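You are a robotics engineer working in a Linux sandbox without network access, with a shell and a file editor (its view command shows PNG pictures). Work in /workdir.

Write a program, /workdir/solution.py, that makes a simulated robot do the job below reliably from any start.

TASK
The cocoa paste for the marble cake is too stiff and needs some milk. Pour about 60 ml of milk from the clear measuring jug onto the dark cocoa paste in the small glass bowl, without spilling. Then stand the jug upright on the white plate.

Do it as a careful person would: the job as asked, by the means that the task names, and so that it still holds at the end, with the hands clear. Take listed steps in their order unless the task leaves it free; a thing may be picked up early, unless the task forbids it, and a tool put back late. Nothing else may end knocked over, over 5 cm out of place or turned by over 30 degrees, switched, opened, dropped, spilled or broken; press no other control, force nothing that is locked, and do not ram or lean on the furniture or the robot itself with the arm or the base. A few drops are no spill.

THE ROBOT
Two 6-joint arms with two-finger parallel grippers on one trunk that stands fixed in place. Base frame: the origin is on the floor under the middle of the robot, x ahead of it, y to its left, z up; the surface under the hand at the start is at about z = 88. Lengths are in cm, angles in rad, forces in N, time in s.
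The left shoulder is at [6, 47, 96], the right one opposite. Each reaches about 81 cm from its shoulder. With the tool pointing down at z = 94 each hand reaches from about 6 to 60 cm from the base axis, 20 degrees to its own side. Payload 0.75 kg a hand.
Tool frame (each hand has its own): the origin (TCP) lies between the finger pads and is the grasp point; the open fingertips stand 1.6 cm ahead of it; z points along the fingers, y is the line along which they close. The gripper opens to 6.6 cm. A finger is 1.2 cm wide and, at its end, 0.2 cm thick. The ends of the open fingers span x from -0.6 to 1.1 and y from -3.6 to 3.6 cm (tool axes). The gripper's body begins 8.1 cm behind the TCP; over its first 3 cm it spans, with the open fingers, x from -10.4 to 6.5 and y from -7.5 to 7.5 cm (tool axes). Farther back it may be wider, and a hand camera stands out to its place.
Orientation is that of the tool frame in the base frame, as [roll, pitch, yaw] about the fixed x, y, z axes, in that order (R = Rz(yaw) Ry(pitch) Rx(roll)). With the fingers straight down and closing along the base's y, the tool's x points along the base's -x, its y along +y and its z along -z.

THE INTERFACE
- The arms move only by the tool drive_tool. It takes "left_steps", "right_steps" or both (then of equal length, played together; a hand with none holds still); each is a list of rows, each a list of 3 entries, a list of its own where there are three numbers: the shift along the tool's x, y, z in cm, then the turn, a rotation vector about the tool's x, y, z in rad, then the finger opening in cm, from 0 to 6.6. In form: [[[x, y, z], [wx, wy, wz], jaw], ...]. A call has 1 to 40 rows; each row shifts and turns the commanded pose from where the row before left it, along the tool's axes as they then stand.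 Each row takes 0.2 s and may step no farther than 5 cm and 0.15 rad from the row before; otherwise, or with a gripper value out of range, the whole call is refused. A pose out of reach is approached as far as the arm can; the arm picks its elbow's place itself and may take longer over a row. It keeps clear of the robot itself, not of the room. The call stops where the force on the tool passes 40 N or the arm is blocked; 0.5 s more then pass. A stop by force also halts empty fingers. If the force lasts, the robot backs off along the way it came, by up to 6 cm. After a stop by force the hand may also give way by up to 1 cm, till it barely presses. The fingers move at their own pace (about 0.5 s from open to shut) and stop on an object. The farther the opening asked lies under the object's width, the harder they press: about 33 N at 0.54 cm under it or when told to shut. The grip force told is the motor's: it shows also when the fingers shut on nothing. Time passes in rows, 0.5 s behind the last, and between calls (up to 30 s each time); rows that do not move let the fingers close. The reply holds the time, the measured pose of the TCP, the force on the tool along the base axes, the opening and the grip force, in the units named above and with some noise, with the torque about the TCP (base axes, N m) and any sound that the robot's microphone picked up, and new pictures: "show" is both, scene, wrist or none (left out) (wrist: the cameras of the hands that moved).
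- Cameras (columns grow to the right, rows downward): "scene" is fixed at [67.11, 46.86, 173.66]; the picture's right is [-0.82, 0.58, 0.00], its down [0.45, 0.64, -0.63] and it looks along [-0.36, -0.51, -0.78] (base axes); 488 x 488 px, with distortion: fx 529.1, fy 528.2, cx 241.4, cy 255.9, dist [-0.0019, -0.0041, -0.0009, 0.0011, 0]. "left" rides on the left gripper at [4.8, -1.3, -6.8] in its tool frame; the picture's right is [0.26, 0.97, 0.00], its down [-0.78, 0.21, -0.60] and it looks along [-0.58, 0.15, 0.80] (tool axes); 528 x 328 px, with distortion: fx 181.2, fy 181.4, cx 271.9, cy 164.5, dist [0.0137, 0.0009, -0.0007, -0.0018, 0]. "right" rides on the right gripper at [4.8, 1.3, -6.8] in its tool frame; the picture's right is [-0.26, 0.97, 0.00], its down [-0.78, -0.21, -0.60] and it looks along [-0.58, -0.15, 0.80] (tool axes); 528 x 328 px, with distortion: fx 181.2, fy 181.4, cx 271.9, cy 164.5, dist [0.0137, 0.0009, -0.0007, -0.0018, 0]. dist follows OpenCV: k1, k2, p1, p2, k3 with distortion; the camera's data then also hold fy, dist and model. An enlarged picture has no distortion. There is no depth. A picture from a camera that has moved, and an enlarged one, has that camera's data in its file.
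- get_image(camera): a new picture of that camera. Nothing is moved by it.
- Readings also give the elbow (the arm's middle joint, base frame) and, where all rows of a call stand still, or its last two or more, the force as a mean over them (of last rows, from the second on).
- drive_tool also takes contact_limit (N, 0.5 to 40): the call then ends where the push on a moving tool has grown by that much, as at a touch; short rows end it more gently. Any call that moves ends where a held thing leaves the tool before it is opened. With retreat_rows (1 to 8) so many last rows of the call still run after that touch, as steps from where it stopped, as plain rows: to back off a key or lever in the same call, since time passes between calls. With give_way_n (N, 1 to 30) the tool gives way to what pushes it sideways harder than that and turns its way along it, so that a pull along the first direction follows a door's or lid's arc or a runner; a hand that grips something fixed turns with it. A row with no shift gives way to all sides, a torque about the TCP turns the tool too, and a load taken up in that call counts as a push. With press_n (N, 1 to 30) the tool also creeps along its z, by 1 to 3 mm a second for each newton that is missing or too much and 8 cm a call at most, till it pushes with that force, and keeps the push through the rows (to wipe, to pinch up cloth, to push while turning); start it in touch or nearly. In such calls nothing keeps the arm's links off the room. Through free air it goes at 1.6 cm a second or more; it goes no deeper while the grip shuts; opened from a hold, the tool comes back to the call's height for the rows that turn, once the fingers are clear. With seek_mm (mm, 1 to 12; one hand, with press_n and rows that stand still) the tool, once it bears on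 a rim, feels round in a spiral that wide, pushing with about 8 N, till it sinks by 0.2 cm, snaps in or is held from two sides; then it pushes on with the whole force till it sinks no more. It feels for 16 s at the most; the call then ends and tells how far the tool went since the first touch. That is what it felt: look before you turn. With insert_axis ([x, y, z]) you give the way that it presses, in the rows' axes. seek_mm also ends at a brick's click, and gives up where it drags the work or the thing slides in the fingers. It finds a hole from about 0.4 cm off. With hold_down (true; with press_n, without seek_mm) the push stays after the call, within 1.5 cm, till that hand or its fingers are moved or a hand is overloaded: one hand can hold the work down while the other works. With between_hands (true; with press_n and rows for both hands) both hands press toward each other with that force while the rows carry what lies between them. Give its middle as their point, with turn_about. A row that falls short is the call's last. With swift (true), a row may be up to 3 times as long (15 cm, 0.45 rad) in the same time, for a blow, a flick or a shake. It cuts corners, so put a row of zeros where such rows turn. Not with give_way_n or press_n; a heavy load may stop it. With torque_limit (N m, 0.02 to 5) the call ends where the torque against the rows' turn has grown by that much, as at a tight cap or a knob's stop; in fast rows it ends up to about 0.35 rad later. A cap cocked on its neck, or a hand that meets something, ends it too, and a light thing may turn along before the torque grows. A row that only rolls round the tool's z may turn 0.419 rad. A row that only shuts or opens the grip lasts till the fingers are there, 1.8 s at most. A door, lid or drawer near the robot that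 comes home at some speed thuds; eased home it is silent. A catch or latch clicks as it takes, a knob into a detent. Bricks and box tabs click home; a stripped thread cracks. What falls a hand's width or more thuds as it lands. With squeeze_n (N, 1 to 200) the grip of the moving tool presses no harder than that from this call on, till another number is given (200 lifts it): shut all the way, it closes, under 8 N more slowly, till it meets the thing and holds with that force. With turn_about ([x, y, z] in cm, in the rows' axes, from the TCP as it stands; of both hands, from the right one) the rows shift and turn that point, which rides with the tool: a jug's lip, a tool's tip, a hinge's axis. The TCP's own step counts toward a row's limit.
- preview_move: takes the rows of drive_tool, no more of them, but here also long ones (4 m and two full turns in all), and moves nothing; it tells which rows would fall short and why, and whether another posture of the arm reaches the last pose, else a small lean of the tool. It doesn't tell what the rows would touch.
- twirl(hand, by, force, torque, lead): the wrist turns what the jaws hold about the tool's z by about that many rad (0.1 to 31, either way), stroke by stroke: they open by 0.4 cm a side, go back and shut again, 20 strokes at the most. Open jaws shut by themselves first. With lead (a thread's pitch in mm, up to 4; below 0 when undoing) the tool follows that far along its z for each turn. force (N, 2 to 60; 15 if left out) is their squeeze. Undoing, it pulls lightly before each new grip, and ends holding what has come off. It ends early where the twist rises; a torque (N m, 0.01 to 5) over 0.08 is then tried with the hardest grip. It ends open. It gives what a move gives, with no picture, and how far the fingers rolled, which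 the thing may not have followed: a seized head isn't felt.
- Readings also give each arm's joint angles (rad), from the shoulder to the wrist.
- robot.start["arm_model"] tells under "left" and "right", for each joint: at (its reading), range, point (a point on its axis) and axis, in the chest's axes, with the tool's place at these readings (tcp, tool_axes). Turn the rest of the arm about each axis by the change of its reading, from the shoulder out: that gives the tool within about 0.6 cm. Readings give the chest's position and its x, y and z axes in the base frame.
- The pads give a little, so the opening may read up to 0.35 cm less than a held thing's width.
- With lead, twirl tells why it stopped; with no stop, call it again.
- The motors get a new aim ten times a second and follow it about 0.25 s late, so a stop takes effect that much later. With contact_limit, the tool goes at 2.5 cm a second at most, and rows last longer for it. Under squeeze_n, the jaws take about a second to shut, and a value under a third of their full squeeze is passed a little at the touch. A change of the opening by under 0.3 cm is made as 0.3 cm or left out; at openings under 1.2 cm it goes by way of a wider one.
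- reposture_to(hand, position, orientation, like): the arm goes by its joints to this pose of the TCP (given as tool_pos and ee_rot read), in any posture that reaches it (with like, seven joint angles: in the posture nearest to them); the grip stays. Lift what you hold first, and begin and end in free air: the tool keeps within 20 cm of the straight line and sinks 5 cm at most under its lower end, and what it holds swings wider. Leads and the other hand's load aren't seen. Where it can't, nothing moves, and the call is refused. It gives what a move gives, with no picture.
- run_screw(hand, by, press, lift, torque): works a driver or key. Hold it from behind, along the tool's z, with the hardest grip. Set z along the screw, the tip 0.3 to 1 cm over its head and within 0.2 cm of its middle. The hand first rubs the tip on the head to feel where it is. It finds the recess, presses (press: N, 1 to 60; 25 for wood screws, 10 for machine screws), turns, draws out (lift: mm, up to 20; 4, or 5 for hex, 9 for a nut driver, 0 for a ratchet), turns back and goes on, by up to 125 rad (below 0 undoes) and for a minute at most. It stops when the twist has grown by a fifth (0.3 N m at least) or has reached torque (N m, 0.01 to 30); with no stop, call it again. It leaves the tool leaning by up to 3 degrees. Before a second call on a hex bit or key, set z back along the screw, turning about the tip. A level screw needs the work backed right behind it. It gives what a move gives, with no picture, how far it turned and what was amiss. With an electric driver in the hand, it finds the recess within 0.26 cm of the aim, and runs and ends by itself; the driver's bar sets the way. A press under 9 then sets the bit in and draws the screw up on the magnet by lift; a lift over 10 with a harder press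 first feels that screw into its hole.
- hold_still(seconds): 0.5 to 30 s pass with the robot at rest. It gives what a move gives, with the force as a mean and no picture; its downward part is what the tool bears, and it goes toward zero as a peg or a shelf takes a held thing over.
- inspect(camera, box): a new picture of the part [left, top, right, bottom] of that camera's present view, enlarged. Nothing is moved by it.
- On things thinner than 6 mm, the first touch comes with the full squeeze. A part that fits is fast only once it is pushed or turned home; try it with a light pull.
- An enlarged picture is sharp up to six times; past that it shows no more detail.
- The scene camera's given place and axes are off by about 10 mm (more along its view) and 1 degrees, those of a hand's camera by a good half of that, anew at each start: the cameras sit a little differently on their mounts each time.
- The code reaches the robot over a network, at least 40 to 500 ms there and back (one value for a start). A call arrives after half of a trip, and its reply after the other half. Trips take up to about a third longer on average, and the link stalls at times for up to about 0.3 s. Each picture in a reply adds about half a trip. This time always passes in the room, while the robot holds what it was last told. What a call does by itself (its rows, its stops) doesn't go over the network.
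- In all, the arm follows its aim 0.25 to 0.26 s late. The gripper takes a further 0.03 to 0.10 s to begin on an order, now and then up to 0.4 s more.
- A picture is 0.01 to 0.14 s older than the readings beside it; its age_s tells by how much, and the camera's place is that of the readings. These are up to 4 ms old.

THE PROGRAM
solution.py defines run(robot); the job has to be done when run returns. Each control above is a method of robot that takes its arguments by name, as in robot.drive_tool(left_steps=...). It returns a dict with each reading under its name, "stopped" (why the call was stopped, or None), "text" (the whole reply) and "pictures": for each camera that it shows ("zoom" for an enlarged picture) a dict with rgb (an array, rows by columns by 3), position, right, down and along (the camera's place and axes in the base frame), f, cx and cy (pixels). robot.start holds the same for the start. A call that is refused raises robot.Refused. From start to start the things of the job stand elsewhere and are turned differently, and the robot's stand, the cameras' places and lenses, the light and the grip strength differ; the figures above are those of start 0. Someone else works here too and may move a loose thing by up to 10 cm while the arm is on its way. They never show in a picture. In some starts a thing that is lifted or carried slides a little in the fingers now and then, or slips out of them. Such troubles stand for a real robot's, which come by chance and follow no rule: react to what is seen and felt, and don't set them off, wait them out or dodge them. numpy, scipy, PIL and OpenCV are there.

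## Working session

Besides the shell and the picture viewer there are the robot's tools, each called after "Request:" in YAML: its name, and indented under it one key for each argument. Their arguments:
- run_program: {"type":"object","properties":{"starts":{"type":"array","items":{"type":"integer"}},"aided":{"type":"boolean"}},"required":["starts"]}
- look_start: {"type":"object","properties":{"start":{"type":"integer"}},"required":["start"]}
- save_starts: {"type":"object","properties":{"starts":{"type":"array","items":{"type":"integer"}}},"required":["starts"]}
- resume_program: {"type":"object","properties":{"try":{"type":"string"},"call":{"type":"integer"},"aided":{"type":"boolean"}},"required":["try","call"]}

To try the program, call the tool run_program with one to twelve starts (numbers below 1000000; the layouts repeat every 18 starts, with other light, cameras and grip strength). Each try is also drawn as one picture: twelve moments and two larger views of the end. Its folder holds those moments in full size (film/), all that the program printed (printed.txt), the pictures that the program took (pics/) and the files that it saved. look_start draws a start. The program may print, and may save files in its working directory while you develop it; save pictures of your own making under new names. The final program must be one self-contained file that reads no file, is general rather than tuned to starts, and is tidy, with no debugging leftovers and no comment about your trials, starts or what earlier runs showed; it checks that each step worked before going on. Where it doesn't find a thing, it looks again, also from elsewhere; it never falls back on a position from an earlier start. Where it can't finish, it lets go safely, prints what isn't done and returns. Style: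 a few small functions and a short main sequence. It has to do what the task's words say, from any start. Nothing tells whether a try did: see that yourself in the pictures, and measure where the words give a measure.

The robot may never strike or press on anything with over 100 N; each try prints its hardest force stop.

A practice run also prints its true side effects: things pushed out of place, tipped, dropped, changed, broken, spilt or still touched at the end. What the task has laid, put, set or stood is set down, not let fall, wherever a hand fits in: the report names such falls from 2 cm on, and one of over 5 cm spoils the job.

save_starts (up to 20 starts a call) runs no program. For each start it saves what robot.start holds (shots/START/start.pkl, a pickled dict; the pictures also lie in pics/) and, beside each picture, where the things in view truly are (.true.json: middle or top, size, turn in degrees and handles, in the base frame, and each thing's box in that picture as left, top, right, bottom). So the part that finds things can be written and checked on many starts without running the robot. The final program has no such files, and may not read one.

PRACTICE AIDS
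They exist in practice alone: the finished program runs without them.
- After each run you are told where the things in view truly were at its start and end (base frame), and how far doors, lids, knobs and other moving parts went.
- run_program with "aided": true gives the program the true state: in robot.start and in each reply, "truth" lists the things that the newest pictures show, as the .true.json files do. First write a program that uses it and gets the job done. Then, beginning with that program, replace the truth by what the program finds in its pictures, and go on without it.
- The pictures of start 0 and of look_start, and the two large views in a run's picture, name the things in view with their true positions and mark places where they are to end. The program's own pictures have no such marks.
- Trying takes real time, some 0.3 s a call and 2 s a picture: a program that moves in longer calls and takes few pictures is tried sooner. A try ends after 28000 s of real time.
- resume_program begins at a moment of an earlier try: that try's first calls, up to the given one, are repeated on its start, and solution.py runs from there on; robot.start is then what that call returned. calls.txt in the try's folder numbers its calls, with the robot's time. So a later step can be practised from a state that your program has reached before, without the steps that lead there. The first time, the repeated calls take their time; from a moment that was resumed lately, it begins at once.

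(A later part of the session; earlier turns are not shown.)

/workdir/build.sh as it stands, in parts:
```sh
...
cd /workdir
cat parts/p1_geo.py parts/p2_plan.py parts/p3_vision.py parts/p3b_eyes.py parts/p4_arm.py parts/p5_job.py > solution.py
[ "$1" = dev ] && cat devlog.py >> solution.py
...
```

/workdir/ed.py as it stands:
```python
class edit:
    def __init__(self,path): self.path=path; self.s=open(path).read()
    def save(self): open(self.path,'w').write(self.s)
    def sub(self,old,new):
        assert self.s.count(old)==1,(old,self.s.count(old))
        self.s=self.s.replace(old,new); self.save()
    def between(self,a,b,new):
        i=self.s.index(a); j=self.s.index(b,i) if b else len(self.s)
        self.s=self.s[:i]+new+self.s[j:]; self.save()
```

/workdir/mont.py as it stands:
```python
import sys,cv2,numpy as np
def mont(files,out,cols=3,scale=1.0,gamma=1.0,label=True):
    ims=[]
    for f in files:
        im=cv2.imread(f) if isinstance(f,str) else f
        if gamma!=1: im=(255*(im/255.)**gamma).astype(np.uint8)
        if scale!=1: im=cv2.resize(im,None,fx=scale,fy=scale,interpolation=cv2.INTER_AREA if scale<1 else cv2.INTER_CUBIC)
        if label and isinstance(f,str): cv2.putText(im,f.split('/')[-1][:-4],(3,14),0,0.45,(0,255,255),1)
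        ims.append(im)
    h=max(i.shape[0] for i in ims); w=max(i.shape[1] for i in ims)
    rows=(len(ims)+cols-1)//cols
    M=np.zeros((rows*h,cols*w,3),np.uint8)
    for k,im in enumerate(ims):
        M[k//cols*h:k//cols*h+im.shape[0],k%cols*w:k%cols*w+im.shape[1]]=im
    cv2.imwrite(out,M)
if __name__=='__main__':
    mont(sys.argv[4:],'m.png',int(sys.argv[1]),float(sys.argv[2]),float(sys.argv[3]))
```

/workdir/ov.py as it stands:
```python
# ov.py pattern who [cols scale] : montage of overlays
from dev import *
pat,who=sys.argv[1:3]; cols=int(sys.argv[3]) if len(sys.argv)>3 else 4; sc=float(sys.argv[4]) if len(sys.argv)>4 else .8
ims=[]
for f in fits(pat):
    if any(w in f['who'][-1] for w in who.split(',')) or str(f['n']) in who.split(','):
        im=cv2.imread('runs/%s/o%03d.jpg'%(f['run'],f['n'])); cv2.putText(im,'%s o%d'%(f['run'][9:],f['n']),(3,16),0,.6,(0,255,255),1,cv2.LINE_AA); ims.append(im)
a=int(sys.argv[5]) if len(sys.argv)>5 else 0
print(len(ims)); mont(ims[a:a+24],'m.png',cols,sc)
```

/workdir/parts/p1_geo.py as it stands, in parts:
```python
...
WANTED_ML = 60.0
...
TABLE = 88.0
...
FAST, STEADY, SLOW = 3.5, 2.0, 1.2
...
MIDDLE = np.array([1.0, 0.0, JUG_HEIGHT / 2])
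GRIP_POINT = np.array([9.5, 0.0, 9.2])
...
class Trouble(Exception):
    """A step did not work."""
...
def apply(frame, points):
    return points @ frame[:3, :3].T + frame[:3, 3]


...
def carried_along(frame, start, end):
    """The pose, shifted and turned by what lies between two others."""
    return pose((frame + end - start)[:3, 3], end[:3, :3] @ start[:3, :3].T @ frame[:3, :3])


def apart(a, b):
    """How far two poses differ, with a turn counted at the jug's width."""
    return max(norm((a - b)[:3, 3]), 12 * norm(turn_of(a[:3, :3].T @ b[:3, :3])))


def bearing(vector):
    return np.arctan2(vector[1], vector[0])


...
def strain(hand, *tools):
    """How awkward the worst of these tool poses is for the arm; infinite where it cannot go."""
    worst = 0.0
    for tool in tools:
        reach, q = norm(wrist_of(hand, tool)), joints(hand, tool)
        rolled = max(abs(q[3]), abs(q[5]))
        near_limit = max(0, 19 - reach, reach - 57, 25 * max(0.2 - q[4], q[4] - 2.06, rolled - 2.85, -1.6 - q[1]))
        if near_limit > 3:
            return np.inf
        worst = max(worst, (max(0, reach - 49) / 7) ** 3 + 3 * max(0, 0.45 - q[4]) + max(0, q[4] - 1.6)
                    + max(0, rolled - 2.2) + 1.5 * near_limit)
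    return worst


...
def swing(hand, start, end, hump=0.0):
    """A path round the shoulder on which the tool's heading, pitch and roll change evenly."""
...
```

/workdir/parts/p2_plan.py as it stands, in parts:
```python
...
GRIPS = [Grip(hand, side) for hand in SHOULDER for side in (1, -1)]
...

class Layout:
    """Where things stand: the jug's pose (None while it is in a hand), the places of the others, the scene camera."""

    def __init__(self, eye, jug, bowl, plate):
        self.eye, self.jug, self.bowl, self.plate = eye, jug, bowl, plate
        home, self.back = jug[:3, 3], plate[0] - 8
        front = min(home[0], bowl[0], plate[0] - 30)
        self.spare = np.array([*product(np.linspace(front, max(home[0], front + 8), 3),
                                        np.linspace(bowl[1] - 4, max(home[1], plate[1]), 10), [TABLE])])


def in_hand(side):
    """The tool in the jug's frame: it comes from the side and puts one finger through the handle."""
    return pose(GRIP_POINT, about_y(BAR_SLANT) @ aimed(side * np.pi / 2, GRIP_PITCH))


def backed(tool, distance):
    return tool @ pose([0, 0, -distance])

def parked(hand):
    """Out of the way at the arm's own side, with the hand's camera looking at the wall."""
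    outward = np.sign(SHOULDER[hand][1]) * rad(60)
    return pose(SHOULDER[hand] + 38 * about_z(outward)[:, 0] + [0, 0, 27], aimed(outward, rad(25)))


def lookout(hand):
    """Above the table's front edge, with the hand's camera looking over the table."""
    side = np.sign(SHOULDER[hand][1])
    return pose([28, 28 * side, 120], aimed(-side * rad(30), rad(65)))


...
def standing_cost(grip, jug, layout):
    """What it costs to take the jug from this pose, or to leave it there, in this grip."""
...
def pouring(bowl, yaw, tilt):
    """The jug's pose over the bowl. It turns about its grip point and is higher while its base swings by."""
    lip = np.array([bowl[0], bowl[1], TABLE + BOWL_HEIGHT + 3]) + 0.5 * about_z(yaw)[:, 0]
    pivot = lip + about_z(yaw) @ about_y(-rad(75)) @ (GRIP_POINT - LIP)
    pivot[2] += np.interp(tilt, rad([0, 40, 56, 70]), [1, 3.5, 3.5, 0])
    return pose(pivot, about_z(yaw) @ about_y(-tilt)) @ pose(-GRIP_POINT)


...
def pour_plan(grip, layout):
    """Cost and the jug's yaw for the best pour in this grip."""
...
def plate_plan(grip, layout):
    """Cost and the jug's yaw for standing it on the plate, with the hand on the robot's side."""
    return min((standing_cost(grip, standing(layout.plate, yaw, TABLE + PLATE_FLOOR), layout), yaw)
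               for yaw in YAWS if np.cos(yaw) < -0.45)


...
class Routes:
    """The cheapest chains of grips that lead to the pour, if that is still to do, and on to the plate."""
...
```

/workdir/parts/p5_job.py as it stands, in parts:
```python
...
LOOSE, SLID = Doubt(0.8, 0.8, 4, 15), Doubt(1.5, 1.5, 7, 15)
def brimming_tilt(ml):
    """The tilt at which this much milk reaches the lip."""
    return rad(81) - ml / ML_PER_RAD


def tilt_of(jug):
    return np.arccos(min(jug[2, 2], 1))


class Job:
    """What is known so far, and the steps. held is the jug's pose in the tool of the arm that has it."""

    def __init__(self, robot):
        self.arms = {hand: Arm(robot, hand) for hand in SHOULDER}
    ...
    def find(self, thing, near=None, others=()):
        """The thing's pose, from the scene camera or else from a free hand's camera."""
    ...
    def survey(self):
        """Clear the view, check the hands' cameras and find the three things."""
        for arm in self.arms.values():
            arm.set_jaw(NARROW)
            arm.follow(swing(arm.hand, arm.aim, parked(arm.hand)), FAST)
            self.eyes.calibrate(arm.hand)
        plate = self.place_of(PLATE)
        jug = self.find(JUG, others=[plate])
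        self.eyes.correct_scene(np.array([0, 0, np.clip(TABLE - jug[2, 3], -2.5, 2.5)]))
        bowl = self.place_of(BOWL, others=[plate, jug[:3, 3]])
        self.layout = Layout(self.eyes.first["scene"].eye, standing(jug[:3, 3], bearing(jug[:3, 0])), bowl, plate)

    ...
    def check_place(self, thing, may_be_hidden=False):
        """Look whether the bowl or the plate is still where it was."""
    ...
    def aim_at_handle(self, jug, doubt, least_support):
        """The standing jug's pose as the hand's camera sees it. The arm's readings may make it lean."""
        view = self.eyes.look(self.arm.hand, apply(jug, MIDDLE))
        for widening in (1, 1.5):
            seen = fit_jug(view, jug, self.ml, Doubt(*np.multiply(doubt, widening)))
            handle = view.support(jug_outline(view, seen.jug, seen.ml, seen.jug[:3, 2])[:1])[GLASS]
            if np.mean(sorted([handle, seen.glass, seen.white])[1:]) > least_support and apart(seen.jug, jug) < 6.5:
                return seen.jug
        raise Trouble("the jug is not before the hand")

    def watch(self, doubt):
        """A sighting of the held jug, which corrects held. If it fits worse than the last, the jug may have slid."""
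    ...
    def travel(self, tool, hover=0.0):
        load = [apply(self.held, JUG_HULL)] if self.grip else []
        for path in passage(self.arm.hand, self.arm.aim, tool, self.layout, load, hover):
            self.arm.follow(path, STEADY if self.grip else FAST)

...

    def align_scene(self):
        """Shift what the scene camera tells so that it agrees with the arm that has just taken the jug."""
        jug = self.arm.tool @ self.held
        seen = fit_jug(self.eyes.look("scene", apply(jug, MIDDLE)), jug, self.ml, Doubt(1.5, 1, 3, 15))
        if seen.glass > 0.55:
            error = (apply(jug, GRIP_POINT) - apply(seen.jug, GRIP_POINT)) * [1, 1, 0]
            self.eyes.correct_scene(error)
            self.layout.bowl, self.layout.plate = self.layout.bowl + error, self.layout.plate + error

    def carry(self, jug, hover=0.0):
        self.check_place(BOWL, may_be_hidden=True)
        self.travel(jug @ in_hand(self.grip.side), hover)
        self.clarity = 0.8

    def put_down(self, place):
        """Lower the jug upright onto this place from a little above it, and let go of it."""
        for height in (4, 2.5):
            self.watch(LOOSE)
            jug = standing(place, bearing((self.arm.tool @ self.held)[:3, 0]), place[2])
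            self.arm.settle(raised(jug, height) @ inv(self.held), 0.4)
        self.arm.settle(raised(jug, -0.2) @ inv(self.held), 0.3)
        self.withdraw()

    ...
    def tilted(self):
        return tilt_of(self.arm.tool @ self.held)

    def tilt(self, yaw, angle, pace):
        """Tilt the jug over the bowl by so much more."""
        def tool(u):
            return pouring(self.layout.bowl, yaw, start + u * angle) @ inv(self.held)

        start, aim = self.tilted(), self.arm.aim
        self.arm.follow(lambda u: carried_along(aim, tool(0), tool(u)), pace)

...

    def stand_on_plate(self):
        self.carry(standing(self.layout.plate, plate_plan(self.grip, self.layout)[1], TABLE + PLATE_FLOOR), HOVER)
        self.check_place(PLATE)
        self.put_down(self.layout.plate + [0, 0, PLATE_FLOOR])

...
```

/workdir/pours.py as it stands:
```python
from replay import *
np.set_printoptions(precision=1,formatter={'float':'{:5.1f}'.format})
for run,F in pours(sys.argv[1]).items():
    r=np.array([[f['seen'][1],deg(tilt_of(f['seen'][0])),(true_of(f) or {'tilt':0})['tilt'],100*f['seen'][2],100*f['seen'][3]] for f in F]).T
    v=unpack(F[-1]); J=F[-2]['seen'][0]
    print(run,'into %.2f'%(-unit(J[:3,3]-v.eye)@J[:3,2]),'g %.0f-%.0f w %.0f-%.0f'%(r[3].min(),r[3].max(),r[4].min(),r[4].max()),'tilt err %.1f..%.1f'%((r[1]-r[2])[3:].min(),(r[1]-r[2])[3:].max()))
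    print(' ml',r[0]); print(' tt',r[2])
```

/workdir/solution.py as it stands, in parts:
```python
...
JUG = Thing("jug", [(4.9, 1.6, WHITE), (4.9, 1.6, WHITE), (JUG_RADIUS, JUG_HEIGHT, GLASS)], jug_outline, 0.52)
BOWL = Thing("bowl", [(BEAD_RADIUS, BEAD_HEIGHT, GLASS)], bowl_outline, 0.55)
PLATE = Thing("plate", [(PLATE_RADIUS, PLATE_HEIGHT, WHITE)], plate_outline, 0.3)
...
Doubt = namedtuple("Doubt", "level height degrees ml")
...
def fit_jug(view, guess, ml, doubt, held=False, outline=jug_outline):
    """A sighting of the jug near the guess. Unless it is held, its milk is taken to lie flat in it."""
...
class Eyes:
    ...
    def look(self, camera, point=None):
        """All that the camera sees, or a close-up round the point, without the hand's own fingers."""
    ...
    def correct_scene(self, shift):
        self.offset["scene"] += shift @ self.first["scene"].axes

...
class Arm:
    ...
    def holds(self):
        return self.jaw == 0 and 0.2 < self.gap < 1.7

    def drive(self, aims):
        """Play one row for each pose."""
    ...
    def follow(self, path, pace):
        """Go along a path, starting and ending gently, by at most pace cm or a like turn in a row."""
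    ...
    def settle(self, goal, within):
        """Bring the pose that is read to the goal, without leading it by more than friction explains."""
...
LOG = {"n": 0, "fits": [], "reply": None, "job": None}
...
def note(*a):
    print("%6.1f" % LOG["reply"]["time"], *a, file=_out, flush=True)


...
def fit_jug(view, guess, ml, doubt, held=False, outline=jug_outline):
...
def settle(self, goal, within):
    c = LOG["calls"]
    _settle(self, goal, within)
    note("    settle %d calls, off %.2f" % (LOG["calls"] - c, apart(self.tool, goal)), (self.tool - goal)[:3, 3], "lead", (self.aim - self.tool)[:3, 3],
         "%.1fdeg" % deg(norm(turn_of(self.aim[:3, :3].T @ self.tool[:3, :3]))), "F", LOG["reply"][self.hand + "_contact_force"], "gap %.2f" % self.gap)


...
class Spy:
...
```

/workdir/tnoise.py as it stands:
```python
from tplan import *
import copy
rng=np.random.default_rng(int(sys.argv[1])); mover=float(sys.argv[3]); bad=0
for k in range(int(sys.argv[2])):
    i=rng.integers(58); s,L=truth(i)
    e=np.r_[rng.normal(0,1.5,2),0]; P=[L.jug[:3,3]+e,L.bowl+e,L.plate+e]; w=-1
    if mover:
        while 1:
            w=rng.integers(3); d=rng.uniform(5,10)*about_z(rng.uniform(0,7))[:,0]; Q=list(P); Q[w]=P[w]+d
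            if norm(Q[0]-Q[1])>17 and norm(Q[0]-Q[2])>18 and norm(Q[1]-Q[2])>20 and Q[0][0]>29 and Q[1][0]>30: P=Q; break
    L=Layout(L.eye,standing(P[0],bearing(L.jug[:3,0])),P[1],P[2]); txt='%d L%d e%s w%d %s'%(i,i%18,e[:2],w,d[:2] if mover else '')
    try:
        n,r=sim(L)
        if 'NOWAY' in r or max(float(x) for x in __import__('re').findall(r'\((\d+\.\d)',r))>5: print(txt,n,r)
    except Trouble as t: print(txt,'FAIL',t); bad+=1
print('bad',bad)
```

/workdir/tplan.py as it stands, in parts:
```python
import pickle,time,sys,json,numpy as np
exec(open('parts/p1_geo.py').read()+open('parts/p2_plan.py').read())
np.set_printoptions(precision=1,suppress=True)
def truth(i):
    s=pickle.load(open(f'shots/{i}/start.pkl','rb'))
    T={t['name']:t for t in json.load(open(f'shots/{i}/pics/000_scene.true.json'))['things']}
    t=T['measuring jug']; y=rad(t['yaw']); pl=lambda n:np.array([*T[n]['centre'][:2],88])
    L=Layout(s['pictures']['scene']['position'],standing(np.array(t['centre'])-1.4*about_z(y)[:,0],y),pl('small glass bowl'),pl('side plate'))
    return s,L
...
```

```bash
cd /workdir; for s in 15 16 31; do grep -v "settle\|aim_at" runs/017_start$s/dev.txt | head -32 | cut -c1-150 | grep -v "watch\|withdraw"| head -14; echo; done; grep -H "SHIFT\|SOUND" runs/017*/dev.txt | cut -c1-200
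```

```text
   0.0 survey
   2.0     jaw left 3.6 gap 3.59 [ 26.65  11.45 117.53] TRUE [36.9, 4.9, 95.2] yaw -80.0 tilt 0 z [88.0, 102.5]
  14.1     jaw right 3.6 gap 3.59 [ 25.87 -13.04 117.67] TRUE [36.9, 4.9, 95.2] yaw -80.0 tilt 0 z [88.0, 102.5]
  22.5   o001 plate [63.08  7.02 88.29] 0.77 TRUE [64.0, 6.0, 89.0] yaw -90.0 tilt 0 z [88.0, 90.0]
  22.5   o002 fit_st [35.46  6.99 88.48] yaw -80.5 tilt 1.5 ml 127.1 g 0.85 w 0.66 moved 0.2 1deg TRUE [36.9, 4.9, 95.2] yaw -80.0 tilt 0 z [88.0, 102
  22.5   o003 bowl [ 36.31 -18.34  87.75] 0.88 TRUE [37.0, -19.1, 92.5] yaw 4.0 tilt 0 z [88.0, 97.0]
  22.5 pick_up Grip(hand='right', side=1)
  42.1   o004 bowl [ 36.32 -18.32  87.77] 0.88 TRUE [37.0, -19.1, 92.5] yaw 4.0 tilt 0 z [88.0, 97.0]
  59.8     jaw right 0.0 gap 0.83 [38.41 -2.94 97.22] TRUE [36.9, 4.8, 95.2] yaw -80.0 tilt 0 z [88.0, 102.5]
  59.8   o008 align_ [35.68  7.19 88.25] yaw -78.9 tilt 0.6 ml 123.2 g 0.83 w 0.50 moved 1.1 2deg TRUE [36.9, 4.9, 95.2] yaw -80.0 tilt 0 z [88.0, 102
  59.8 let_go
  59.8 carry [33.08  7.02 88.  ] yaw -80.0 tilt 0.0 6.0
  59.8   o009 bowl [ 37.18 -19.05  87.75] 0.81 TRUE [37.0, -19.1, 92.5] yaw 4.0 tilt 0 z [88.0, 97.0]
  70.9 put_down [33.08  7.02 88.  ]

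   0.0 survey
   1.8     jaw left 3.6 gap 3.60 [ 30.21  18.51 117.67] TRUE [35.2, 15.1, 95.2] yaw -115.0 tilt 0 z [88.0, 102.5]
  12.3     jaw right 3.6 gap 3.60 [ 30.01 -46.95 115.8 ] TRUE [35.2, 15.1, 95.2] yaw -115.0 tilt 0 z [88.0, 102.5]
  17.4   o001 plate [62.4  13.54 87.4 ] 0.75 TRUE [64.0, 16.0, 89.0] yaw -90.0 tilt 0 z [88.0, 90.0]
  17.4   o002 fit_st [34.03 13.64 87.29] yaw -115.9 tilt 1.3 ml 139.2 g 0.83 w 0.65 moved 0.3 0deg TRUE [35.2, 15.1, 95.2] yaw -115.0 tilt 0 z [88.0, 
  17.4   o003 bowl [ 33.18 -16.35  89.03] 0.89 TRUE [34.3, -14.3, 92.5] yaw 122.0 tilt 0 z [88.0, 97.0]
  17.4 pick_up Grip(hand='left', side=1)
  37.0   o004 bowl [ 33.2  -16.33  89.04] 0.88 TRUE [34.3, -14.3, 92.5] yaw 122.0 tilt 0 z [88.0, 97.0]
  58.2     jaw left 0.0 gap 0.94 [32.65 10.97 95.62] TRUE [35.2, 15.2, 95.3] yaw -115.0 tilt 0 z [88.0, 102.6]
  58.2   o009 align_ [34.19 13.97 88.38] yaw -112.5 tilt 1.4 ml 133.0 g 0.76 w 0.66 moved 6.3 3deg TRUE [35.2, 15.2, 95.3] yaw -115.0 tilt 0 z [88.0, 
  58.2 let_go
  58.2 carry [32.4   9.86 88.  ] yaw -130.0 tilt 0.0 6.0
  58.2   o010 bowl [ 35.12 -10.71  89.03] 0.88 TRUE [34.3, -14.3, 92.5] yaw 122.0 tilt 0 z [88.0, 97.0]
  69.8 put_down [32.4   9.86 88.  ]

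   0.0 survey
   1.7     jaw left 3.6 gap 3.60 [ 29.56  19.58 117.72] TRUE [31.9, 14.0, 95.2] yaw 73.0 tilt 0 z [88.0, 102.5]
  11.1     jaw right 3.6 gap 3.60 [ 30.07 -46.98 115.86] TRUE [31.9, 14.0, 95.2] yaw 73.0 tilt 0 z [88.0, 102.5]
  16.0   o001 plate [63.73 15.56 87.5 ] 0.85 TRUE [64.0, 16.0, 89.0] yaw -90.0 tilt 0 z [88.0, 90.0]
  16.0   o002 fit_st [30.95 12.24 87.39] yaw 72.4 tilt 1.0 ml 128.3 g 0.84 w 0.73 moved 0.1 0deg TRUE [31.9, 14.0, 95.2] yaw 73.0 tilt 0 z [88.0, 102.
  16.0   o003 bowl [ 42.72 -10.07  88.4 ] 0.85 TRUE [42.8, -9.6, 92.5] yaw 155.0 tilt 0 z [88.0, 97.0]
  16.0 pick_up Grip(hand='left', side=-1)
  28.5   o004 bowl [ 42.7  -10.06  88.37] 0.87 TRUE [42.8, -9.6, 92.5] yaw 155.0 tilt 0 z [88.0, 97.0]
  45.3     jaw left 0.0 gap 0.96 [33.63 20.02 97.39] TRUE [32.6, 13.6, 95.3] yaw 71.0 tilt 1 z [88.0, 102.7]
  45.3   o009 align_ [31.31 11.98 87.58] yaw 69.5 tilt 0.3 ml 137.5 g 0.82 w 0.73 moved 1.4 7deg TRUE [32.6, 13.6, 95.3] yaw 71.0 tilt 1 z [88.0, 102.
  45.3 carry [30.95  8.98 88.  ] yaw 130.0 tilt 0.0 6.0
  45.3   o010 bowl [ 41.69 -10.87  88.39] 0.87 TRUE [42.8, -9.6, 92.5] yaw 155.0 tilt 0 z [88.0, 97.0]
  58.5 put_down [30.95  8.98 88.  ]
  69.3     jaw left 3.6 gap 3.56 [25.31 15.94 96.46] TRUE [31.6, 11.1, 95.2] yaw 131.0 tilt 0 z [88.0, 102.5]
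```

```bash
cd /workdir; for s in 12 30; do grep -B9 -A12 STOPPED runs/017_start$s/dev.txt | cut -c1-190; echo; done; python3 pours.py '017*'
```

```text
 187.6 trickle -2.792526803190927
 192.8   o030 watch [ 28.78 -17.5  102.71] yaw -160.2 tilt 69.3 ml 91.6 g 0.85 w 0.73 moved 0.0 0deg TRUE [34.6, -15.0, 106.4] yaw -159.0 tilt 70 z [95.7, 117.1]
 198.1   o031 watch [ 28.38 -17.69 102.65] yaw -160.9 tilt 71.2 ml 88.2 g 0.85 w 0.70 moved 0.0 0deg TRUE [34.3, -15.1, 106.1] yaw -159.0 tilt 72 z [95.6, 116.7]
 203.1   o032 watch [ 28.01 -17.7  103.03] yaw -160.2 tilt 73.0 ml 75.7 g 0.85 w 0.71 moved 0.1 0deg TRUE [34.0, -15.1, 106.3] yaw -158.0 tilt 74 z [95.9, 116.7]
 208.6   o033 watch [ 27.67 -17.87 103.5 ] yaw -160.9 tilt 75.1 ml 57.1 g 0.85 w 0.71 moved 0.0 0deg TRUE [33.8, -15.2, 106.5] yaw -159.0 tilt 75 z [96.3, 116.7]
 213.6   o034 watch [ 27.37 -18.   103.81] yaw -161.8 tilt 76.7 ml 44.1 g 0.85 w 0.69 moved 0.0 0deg TRUE [33.6, -15.2, 106.6] yaw -159.0 tilt 77 z [96.6, 116.7]
 218.3   o035 watch [ 27.21 -18.06 104.09] yaw -162.4 tilt 77.5 ml 36.5 g 0.84 w 0.72 moved 0.0 0deg TRUE [33.4, -15.3, 106.8] yaw -160.0 tilt 78 z [96.8, 116.8]
 222.8   o036 watch [ 27.17 -18.03 104.19] yaw -162.5 tilt 77.6 ml 31.0 g 0.85 w 0.71 moved 0.0 0deg TRUE [33.4, -15.3, 106.9] yaw -160.0 tilt 78 z [96.9, 116.9]
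 228.1   o037 watch [ 28.78 -17.3  103.13] yaw -160.7 tilt 70.9 ml 31.2 g 0.85 w 0.73 moved 0.1 0deg TRUE [34.7, -14.7, 106.6] yaw -159.0 tilt 71 z [96.1, 117.2]
 235.5 STOPPED time: 235.5
left_tool_pos: [34.65, -15.77, 114.93]
left_ee_rot: [-3.03, 1.066, 2.045]
left_contact_force: [-7.8, 14.5, -9.1]
left_ft_torque: [-0.39, -0.12, 0.04]
left_finger_gap: 0.79
left_finger_force: 30.0
left_joint angles: [1.115, 0.637, 0.0, 0.667, 0.136, 0.777, -0.089]
left_elbow: [16.0, 26.69, 116.6]
right_tool_pos: [24.93, -80.05, 122.62]
right_ee_rot: [3.122, 1.122, 2.08]
right_contact_force: [-0.2, 0.5, -0.6]
right_ft_torque: [-0.02, 0.0, 0.0]

 195.3   o032 watch [ 27.19 -18.04 102.86] yaw -159.8 tilt 71.4 ml 96.7 g 0.81 w 0.69 moved 0.0 0deg TRUE [33.9, -15.3, 106.1] yaw -162.0 tilt 71 z [95.5, 116.7]
 200.4   o033 watch [ 26.87 -18.22 103.55] yaw -161.3 tilt 73.2 ml 79.9 g 0.81 w 0.71 moved 0.1 0deg TRUE [33.7, -15.4, 106.6] yaw -164.0 tilt 73 z [96.0, 117.1]
 205.1   o034 watch [ 26.47 -18.4  103.97] yaw -162.5 tilt 75.2 ml 62.2 g 0.80 w 0.70 moved 0.0 0deg TRUE [33.4, -15.5, 106.7] yaw -166.0 tilt 75 z [96.3, 117.1]
 209.3   o035 watch [ 26.38 -18.42 104.14] yaw -162.6 tilt 75.8 ml 51.5 g 0.80 w 0.71 moved 0.1 0deg TRUE [33.3, -15.5, 106.9] yaw -166.0 tilt 76 z [96.5, 117.3]
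 213.7   o036 watch [ 26.21 -18.49 104.35] yaw -163.7 tilt 76.6 ml 44.2 g 0.80 w 0.69 moved 0.0 0deg TRUE [33.2, -15.6, 107.0] yaw -168.0 tilt 77 z [96.7, 117.3]
 218.4   o037 watch [ 27.59 -17.67 103.23] yaw -160.9 tilt 69.6 ml 44.5 g 0.81 w 0.73 moved 0.1 0deg TRUE [34.3, -15.0, 106.8] yaw -163.0 tilt 70 z [96.0, 117.6]
 226.5 stand_on_plate
 226.5 carry [68.44 20.03 88.6 ] yaw -150.0 tilt 0.0 6.0
 226.5   o038 bowl [ 42.13 -12.67  88.55] 0.67 TRUE [42.9, -12.0, 92.5] yaw -16.0 tilt 0 z [88.0, 97.0]
 230.0 STOPPED time: 230.0
left_tool_pos: [35.1, -15.57, 115.58]
left_ee_rot: [3.055, 1.101, 1.808]
left_contact_force: [3.2, -4.9, 3.3]
left_ft_torque: [0.14, 0.19, -0.06]
left_finger_gap: 0.62
left_finger_force: 30.5
left_joint angles: [1.101, 0.621, 0.0, 0.693, 0.18, 0.737, -0.239]
left_elbow: [16.09, 27.1, 116.91]
right_tool_pos: [24.94, -80.0, 122.6]
right_ee_rot: [3.116, 1.124, 2.073]
right_contact_force: [-0.5, 0.3, -1.0]
right_ft_torque: [0.01, -0.01, 0.0]

017_start12 into 0.51 g 84-86 w 67-73 tilt err -1.0..0.1
 ml [105.6  91.5  93.5  93.4  91.6  88.2  75.7  57.1  44.1  36.5  31.0  31.2]
 tt [ 41.0  61.0  66.0  67.0  70.0  72.0  74.0  75.0  77.0  78.0  78.0  71.0]
017_start128 into 0.22 g 80-83 w 70-78 tilt err -1.3..-0.4
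 ml [113.6 102.0 101.6 101.8 102.3  97.3  79.5  60.9  51.2  40.8  40.7]
 tt [ 41.0  61.0  66.0  67.0  69.0  71.0  74.0  76.0  77.0  78.0  73.0]
017_start13 into 0.31 g 82-87 w 71-78 tilt err -1.0..0.0
 ml [132.7 120.5 123.2 121.1 120.1 120.1 111.0  92.3  76.5  64.7  58.7  56.6]
 tt [ 39.0  58.0  63.0  65.0  66.0  68.0  70.0  73.0  74.0  75.0  75.0  70.0]
017_start14 into 0.80 g 75-80 w 62-69 tilt err -0.6..0.9
 ml [145.2 146.5 136.8 138.9 138.5 138.1 133.5 120.9 102.6  94.8  87.4  80.3  82.3]
 tt [ 48.0  56.0  59.0  63.0  65.0  67.0  69.0  71.0  72.0  72.0  73.0  73.0  66.0]
017_start17 into 0.41 g 81-87 w 75-81 tilt err -0.8..-0.1
 ml [142.9 143.3 129.5 128.1 129.3 126.8 117.5  97.2  80.8  73.7  67.7  67.2]
 tt [ 41.0  57.0  60.0  64.0  66.0  68.0  70.0  72.0  74.0  74.0  74.0  70.0]
017_start23 into 0.63 g 76-83 w 69-79 tilt err -0.1..0.9
 ml [120.5 119.7 106.6 105.7 105.1 102.4  93.0  72.6  58.9  51.2  47.2  46.9]
 tt [ 41.0  59.0  63.0  66.0  68.0  70.0  72.0  74.0  75.0  76.0  76.0  70.0]
017_start30 into 0.41 g 79-82 w 60-73 tilt err -0.4..0.4
 ml [122.0 112.3 113.1 105.2 109.0 107.4  96.7  79.9  62.2  51.5  44.2  44.5]
 tt [ 41.0  59.0  64.0  65.0  67.0  69.0  71.0  73.0  75.0  76.0  77.0  70.0]
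017_start38 into 0.78 g 79-83 w 63-70 tilt err -0.8..0.3
 ml [116.3 120.1 111.2 112.0 109.6 111.4 105.2  90.9  73.1  64.0  57.9  52.5  54.0]
 tt [ 42.0  59.0  63.0  65.0  67.0  69.0  71.0  73.0  75.0  75.0  75.0  76.0  70.0]
017_start41 into -0.23 g 60-77 w 55-80 tilt err -8.3..-0.3
 ml [116.9 106.6  96.3  96.5  98.6  91.4  74.0  55.1  43.7  36.3  33.3]
 tt [ 42.0  60.0  64.0  69.0  70.0  72.0  74.0  76.0  77.0  78.0  72.0]
```

```bash
cd /workdir; for d in runs/017*; do echo -n "${d#runs/017_start}: "; grep -E "jaw (left|right) 0.0|settle" $d/dev.txt | grep -v "gap 3\.[0-9]" | sed -E 's/.*jaw (l|r).*gap ([0-9.]+).*/| \1\2/; s/.*settle ([0-9]).*gap ([0-9.]+)/\2/' | tr '\n' ' '; echo; done; python3 mont.py 6 0.5 1 runs/017_start30/g0*.jpg runs/017_start14/g0*.jpg runs/017_start13/g0*.jpg runs/017_start17/g0*.jpg
```

```text
12: | l0.94 0.94 0.94 0.94 | l0.79 0.83 0.79 0.79 0.83 0.79 0.79 0.79 | l0.79 0.79 0.79 0.79 
128: | r0.80 0.63 0.63 0.63 0.63 0.61 0.61 0.61 | l0.82 0.82 0.82 0.82 
13: | l0.96 0.96 0.96 0.96 | r0.84 0.84 0.84 0.84 0.84 0.84 0.84 0.84 | l0.84 0.84 0.84 0.84 
14: | l0.62 0.62 0.62 0.62 | r0.82 0.82 0.82 0.82 0.82 0.82 0.82 0.82 | l0.82 0.82 0.82 0.82 
15: | r0.83 0.68 0.65 0.65 
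16: | l0.94 0.94 0.94 1.01 
17: | l0.93 0.95 0.95 0.93 | r0.84 0.87 0.86 0.86 0.86 0.84 0.84 0.87 | l0.82 0.82 0.82 0.82 
23: | l0.66 0.63 0.63 0.63 0.63 0.63 0.63 0.63 
30: | l0.86 0.90 0.90 0.86 | l0.66 0.62 0.62 0.62 0.62 0.62 0.62 0.62 | l0.82 0.82 0.82 0.82 
31: | l0.96 0.96 0.96 0.96 | r0.86 0.88 0.88 0.88 
38: | r0.86 0.91 0.89 0.89 0.89 0.55 0.55 0.55 
41: | l0.84 0.84 0.84 0.84 0.84 0.84 0.84 0.84 
```

View /workdir/m.png

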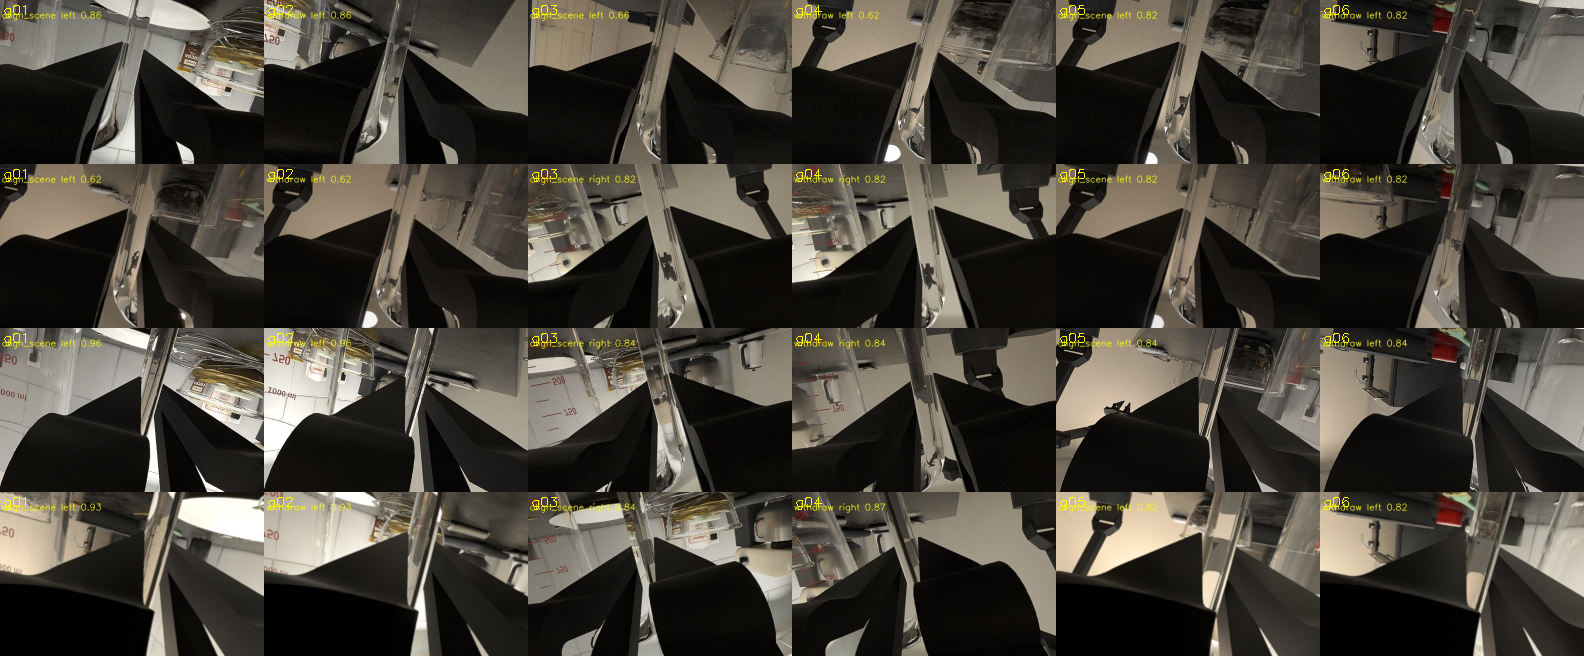

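```bash
cd /workdir; cat > t20.py <<'E'
from tplan import *
for i in map(int,sys.argv[1:]):
    s,L=truth(i); R=Routes(L,False); print(i,L.eye.round(0) if hasattr(L.eye,'round') else L.eye)
    for g in GRIPS:
        print(' ',g,'pick %.1f pour %.1f %.0f plate %.1f togo %.1f'%(standing_cost(g,L.jug,L),pour_plan(g,L)[0],np.degrees(pour_plan(g,L)[1]),plate_plan(g,L)[0],R.to_go[g][0]),['%.1f'%R.change[g,b][0] for b in GRIPS])
E
python3 t20.py 12 30 41 23; python3 ov.py '017_start41' watch 6 0.55
```

```text
12 [ 80. -62. 174.]
  Grip(hand='left', side=1) pick inf pour 7.7 -160 plate 1.2 togo 8.9 ['1.5', '2.2', '2.3', '1.8']
  Grip(hand='left', side=-1) pick 0.0 pour 7.8 50 plate inf togo 11.1 ['2.2', '1.5', '19.2', '2.7']
  Grip(hand='right', side=1) pick inf pour 3.2 -120 plate inf togo 6.8 ['2.3', '19.2', '2.8', 'inf']
  Grip(hand='right', side=-1) pick inf pour inf -180 plate inf togo 10.7 ['1.8', '2.7', 'inf', '1.8']
30 [ 66. -56. 183.]
  Grip(hand='left', side=1) pick inf pour 7.7 -160 plate 1.2 togo 9.0 ['1.5', '2.2', '2.3', '1.8']
  Grip(hand='left', side=-1) pick 0.0 pour 7.9 50 plate inf togo 11.2 ['2.2', '1.5', '19.2', '2.7']
  Grip(hand='right', side=1) pick inf pour 4.1 -120 plate inf togo 7.6 ['2.3', '19.2', '2.8', 'inf']
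  Grip(hand='right', side=-1) pick inf pour inf -180 plate inf togo 10.8 ['1.8', '2.7', 'inf', '1.8']
41 [ -4. -70. 204.]
  Grip(hand='left', side=1) pick 0.1 pour 8.9 -160 plate 1.7 togo 10.6 ['1.5', '2.5', '3.6', '2.2']
  Grip(hand='left', side=-1) pick inf pour 9.4 40 plate inf togo 13.1 ['2.5', '1.5', 'inf', '2.9']
  Grip(hand='right', side=1) pick inf pour 6.6 -110 plate inf togo 12.0 ['3.6', 'inf', '3.5', 'inf']
  Grip(hand='right', side=-1) pick inf pour 7.4 -160 plate inf togo 11.3 ['2.2', '2.9', 'inf', '1.9']
23 [ 81. -40. 173.]
  Grip(hand='left', side=1) pick 0.1 pour 4.1 -160 plate 1.7 togo 5.8 ['1.5', '2.5', '3.7', '2.2']
  Grip(hand='left', side=-1) pick inf pour 4.1 50 plate inf togo 8.3 ['2.5', '1.5', 'inf', '2.9']
  Grip(hand='right', side=1) pick inf pour 2.2 -110 plate inf togo 7.5 ['3.7', 'inf', '3.5', 'inf']
  Grip(hand='right', side=-1) pick inf pour 3.6 130 plate inf togo 7.5 ['2.2', '2.9', 'inf', '2.0']
20
```

View /workdir/m.png

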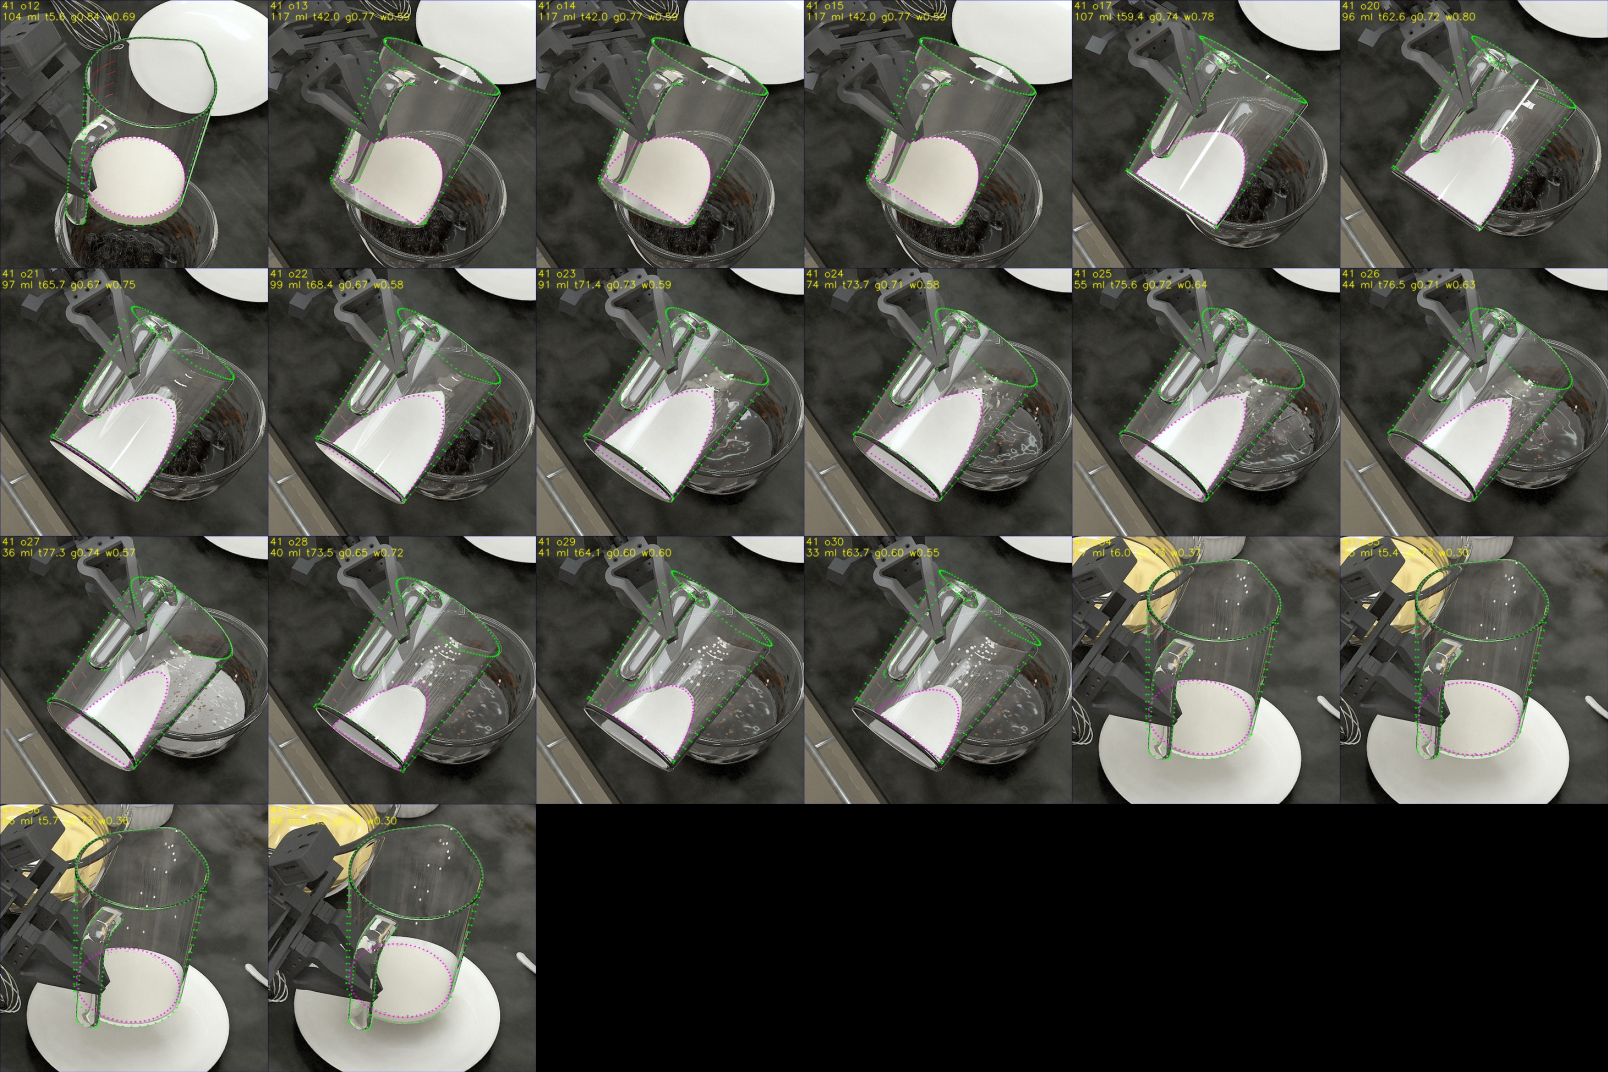

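```bash
cd /workdir; python3 - <<'E'
from ed import edit
e=edit('parts/p1_geo.py')
e.sub('max(0, 19 - reach, reach - 57, 25 * max(0.2 - q[4], q[4] - 2.06, rolled - 2.85, -1.6 - q[1]))','max(0, 20 - reach, reach - 56, 30 * max(0.2 - q[4], q[4] - 2.05, rolled - 2.85, -1.6 - q[1]))')
e.sub('near_limit > 3:','near_limit > 4:')
e.sub('1.5 * near_limit','2 * near_limit')
e=edit('parts/p2_plan.py')
e.between('class Layout:','def in_hand','''class Layout:
    """Where things stand: the scene camera, the jug's pose (None while it is held), the bowl and the plate.

    back: where the crowded back of the table begins. spare: places on its free front, between the three things.
    """

    def __init__(self, eye, jug, bowl, plate):
        self.eye, self.jug, self.bowl, self.plate = eye, jug, bowl, plate
        home, self.back = jug[:3, 3], plate[0] - 8
        front = min(home[0], bowl[0], plate[0] - 30)
        self.spare = np.array([*product(np.linspace(front, max(home[0], front + 8), 3),
                                        np.linspace(bowl[1] - 4, max(home[1], plate[1]), 10), [TABLE])])

    def shift(self, by):
        self.bowl, self.plate, self.spare, self.back = self.bowl + by, self.plate + by, self.spare + by, self.back + by[0]


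''')
e=edit('parts/p5_job.py')
e.sub('apart(seen.jug, jug) < 6.5','apart(seen.jug, jug) < 9')
e.between('    def align_scene','    def put_down','''    def align_scene(self):
        """Where the scene camera and the arm that has just taken the jug disagree, lay half of it on the camera."""
        jug = self.arm.tool @ self.held
        seen = fit_jug(self.eyes.look("scene", apply(jug, MIDDLE)), jug, self.ml, Doubt(1.8, 1, 3, 15))
        if seen.glass > 0.55:
            error = (apply(jug, GRIP_POINT) - apply(seen.jug, GRIP_POINT)) * [0.5, 0.5, 0]
            self.eyes.correct_scene(error)
            self.layout.shift(error)

    def carry(self, jug, hover=0.0):
        if self.tilted() > rad(20):
            self.tilt(-self.tilted(), STEADY)
        self.check_place(BOWL, may_be_hidden=True)
        self.travel(jug @ in_hand(self.grip.side), hover)
        self.clarity = 0.8

''')
e.between('    def tilt(self','    def stand_on_plate','''    def tilt(self, angle, pace):
        """Tilt the jug toward its spout by so much more."""
        def tool(u):
            return pouring(self.layout.bowl, yaw_of(jug), tilt_of(jug) + u * angle) @ inv(self.held)

        jug, aim = self.arm.tool @ self.held, self.arm.aim
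        self.arm.follow(lambda u: carried_along(aim, tool(0), tool(u)), pace)

    def measure(self, doubt):
        """Let the milk come to rest, then read how much is in the tilted jug."""
        self.arm.drive([self.arm.aim] * 6)
        seen = self.watch(doubt)
        if seen is None or seen.white < 0.35:
            raise Trouble("the milk in the jug is not to be seen")
        self.ml = seen.ml

    def bring_to_brim(self, yaw):
        """Tilt the jug, its lip over the middle of the bowl, till the milk is nearly there. Tells how much it holds."""
        self.watch(LOOSE)
        self.arm.settle(pouring(self.layout.bowl, yaw, 0) @ inv(self.held), 1.5)
        self.tilt(rad(42), STEADY)
        self.measure(Doubt(0.8, 0.8, 4, 25))
        readings = []
        for margin in rad([9, 6, 4.5, 3.2]):
            if margin > rad(5):
                self.check_place(BOWL, may_be_hidden=True)
            self.arm.settle(pouring(self.layout.bowl, yaw, brimming_tilt(self.ml) - margin) @ inv(self.held), 0.25)
            self.measure(Doubt(0.3, 0.3, 1.5, 12))
            readings.append(self.ml)
        return np.median(readings[1:])

    def trickle(self):
        """Tilt by small steps till the milk in the jug is down to what it is to keep, then stop the flow."""
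        for _ in range(30):
            if self.ml < self.ml_to_keep + 2.5:
                break
            to_go = brimming_tilt(self.ml_to_keep) - max(self.tilted(), brimming_tilt(self.ml))
            self.tilt(np.clip(0.65 * to_go, rad(0.35), rad(2.2)), SLOW / 3)
            self.measure(Doubt(0.15, 0.15, 0.7, 15))
        self.poured = self.ml < self.ml_to_keep + 2.5
        self.tilt(-rad(7), SLOW)

    def pour(self):
        yaw = pour_plan(self.grip, self.layout)[1]
        self.carry(pouring(self.layout.bowl, yaw, 0))
        self.check_place(BOWL)
        full = self.bring_to_brim(yaw)
        if self.ml_to_keep is None:
            self.ml_to_keep = full - WANTED_ML
        self.trickle()
        self.measure(Doubt(0.3, 0.3, 1.5, 8))
        self.poured = self.ml < self.ml_to_keep + 8
        if not self.poured:
            raise Trouble("too little milk has run out")
        print(f"Poured {self.ml_to_keep + WANTED_ML - self.ml:.0f} ml.")
        self.tilt(-self.tilted(), STEADY)

''')
e.sub('''def tilt_of(jug):
    return np.arccos(min(jug[2, 2], 1))
''','''def tilt_of(jug):
    return np.arccos(min(jug[2, 2], 1))


def yaw_of(jug):
    """The way that the handle points, also when the jug is tilted to pour."""
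    return bearing(np.cross(jug[:3, 1], [0, 0, 1]))
''')
s=e.s.replace('bearing(jug[:3, 0])','yaw_of(jug)').replace('bearing((self.arm.tool @ self.held)[:3, 0])','yaw_of(self.arm.tool @ self.held)'); e.s=s; e.save()
E
cat > exp_lookout.py <<'E'


def run(robot):
    job = Job(Spy(robot))
    job.survey()
    real = job.eyes.find
    for hand in ("left", "right"):
        arm = job.arms[hand]
        arm.follow(swing(hand, arm.aim, lookout(hand)), FAST)
        note("lookout", hand, arm.tool[:3, 3])
        cv2.imwrite("look_%s.jpg" % hand, job.eyes.look(hand).rgb[:, :, ::-1])
        plate = job.eyes.find(PLATE, hand)
        jug = job.eyes.find(JUG, hand, others=[job.layout.plate])
        bowl = job.eyes.find(BOWL, hand, others=[job.layout.plate, job.layout.jug[:3, 3]])
        print(hand, *[None if x is None else (x[:2, 3] - y[:2]).round(1) for x, y in ((plate, job.layout.plate), (jug, job.layout.jug[:3, 3]), (bowl, job.layout.bowl))])
        arm.follow(swing(hand, arm.aim, parked(hand)), FAST)
    pickle.dump(LOG["fits"], open("fits.pkl", "wb"))
E
./build.sh dev; cat exp_lookout.py >> solution.py; python3 tplan.py 12 13; python3 tnoise.py 3 60 0 > a.txt & python3 tnoise.py 4 60 0 > b.txt; wait; cat a.txt b.txt
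```

```text
1206 solution.py
12 4  l-1(0.0) >[44,21,150](0.4) l+1(0.3) >[39,13,-90](0.0) r+1(0.8) POUR(4.1 y-110 d51 w3.7) >[39,13,-90](0.8) l+1(0.0) PLATE(1.2 y-140) 1.6s
38 L2 e[ 2.9 -0.4] w-1  2  r-1(0.0) POUR(1.4 y110 d44 w0.9) >[37,1,-180](0.0) l+1(0.0) PLATE(8.5 y-150)
45 L9 e[ 2.4 -1.8] w-1  4  l-1(0.0) >[36,14,140](0.4) l+1(0.4) >[36,10,-90](0.1) r+1(0.2) POUR(5.1 y-100 d46 w5.1) >[36,10,-90](0.2) l+1(0.1) PLATE(1.2 y-150)
23 L5 e[2.5 1.1] w-1  1  l+1(0.0) POUR(9.2 y-160 d58 w0.7) PLATE(2.4 y-150)
bad 0
57 L3 e[ 1.4 -1.5] w-1  2  l-1(5.0) >[35,-4,100](0.0) r-1(0.3) POUR(2.3 y110 d42 w1.5) PLATE(5.8 y150)
48 L12 e[-0.1  1.2] w-1  2  l-1(0.0) >[44,22,150](0.3) l+1(0.4) POUR(7.9 y-160 d57 w0.6) PLATE(1.2 y-140)
34 L16 e[1.7 0.8] w-1  1  l+1(0.0) POUR(5.2 y-170 d57 w1.0) PLATE(1.2 y-150)
2 L2 e[1.8 0.2] w-1  2  r-1(0.0) POUR(2.1 y-180 d52 w1.4) >[40,-7,-180](0.0) l+1(0.0) PLATE(5.3 y-150)
bad 0
```

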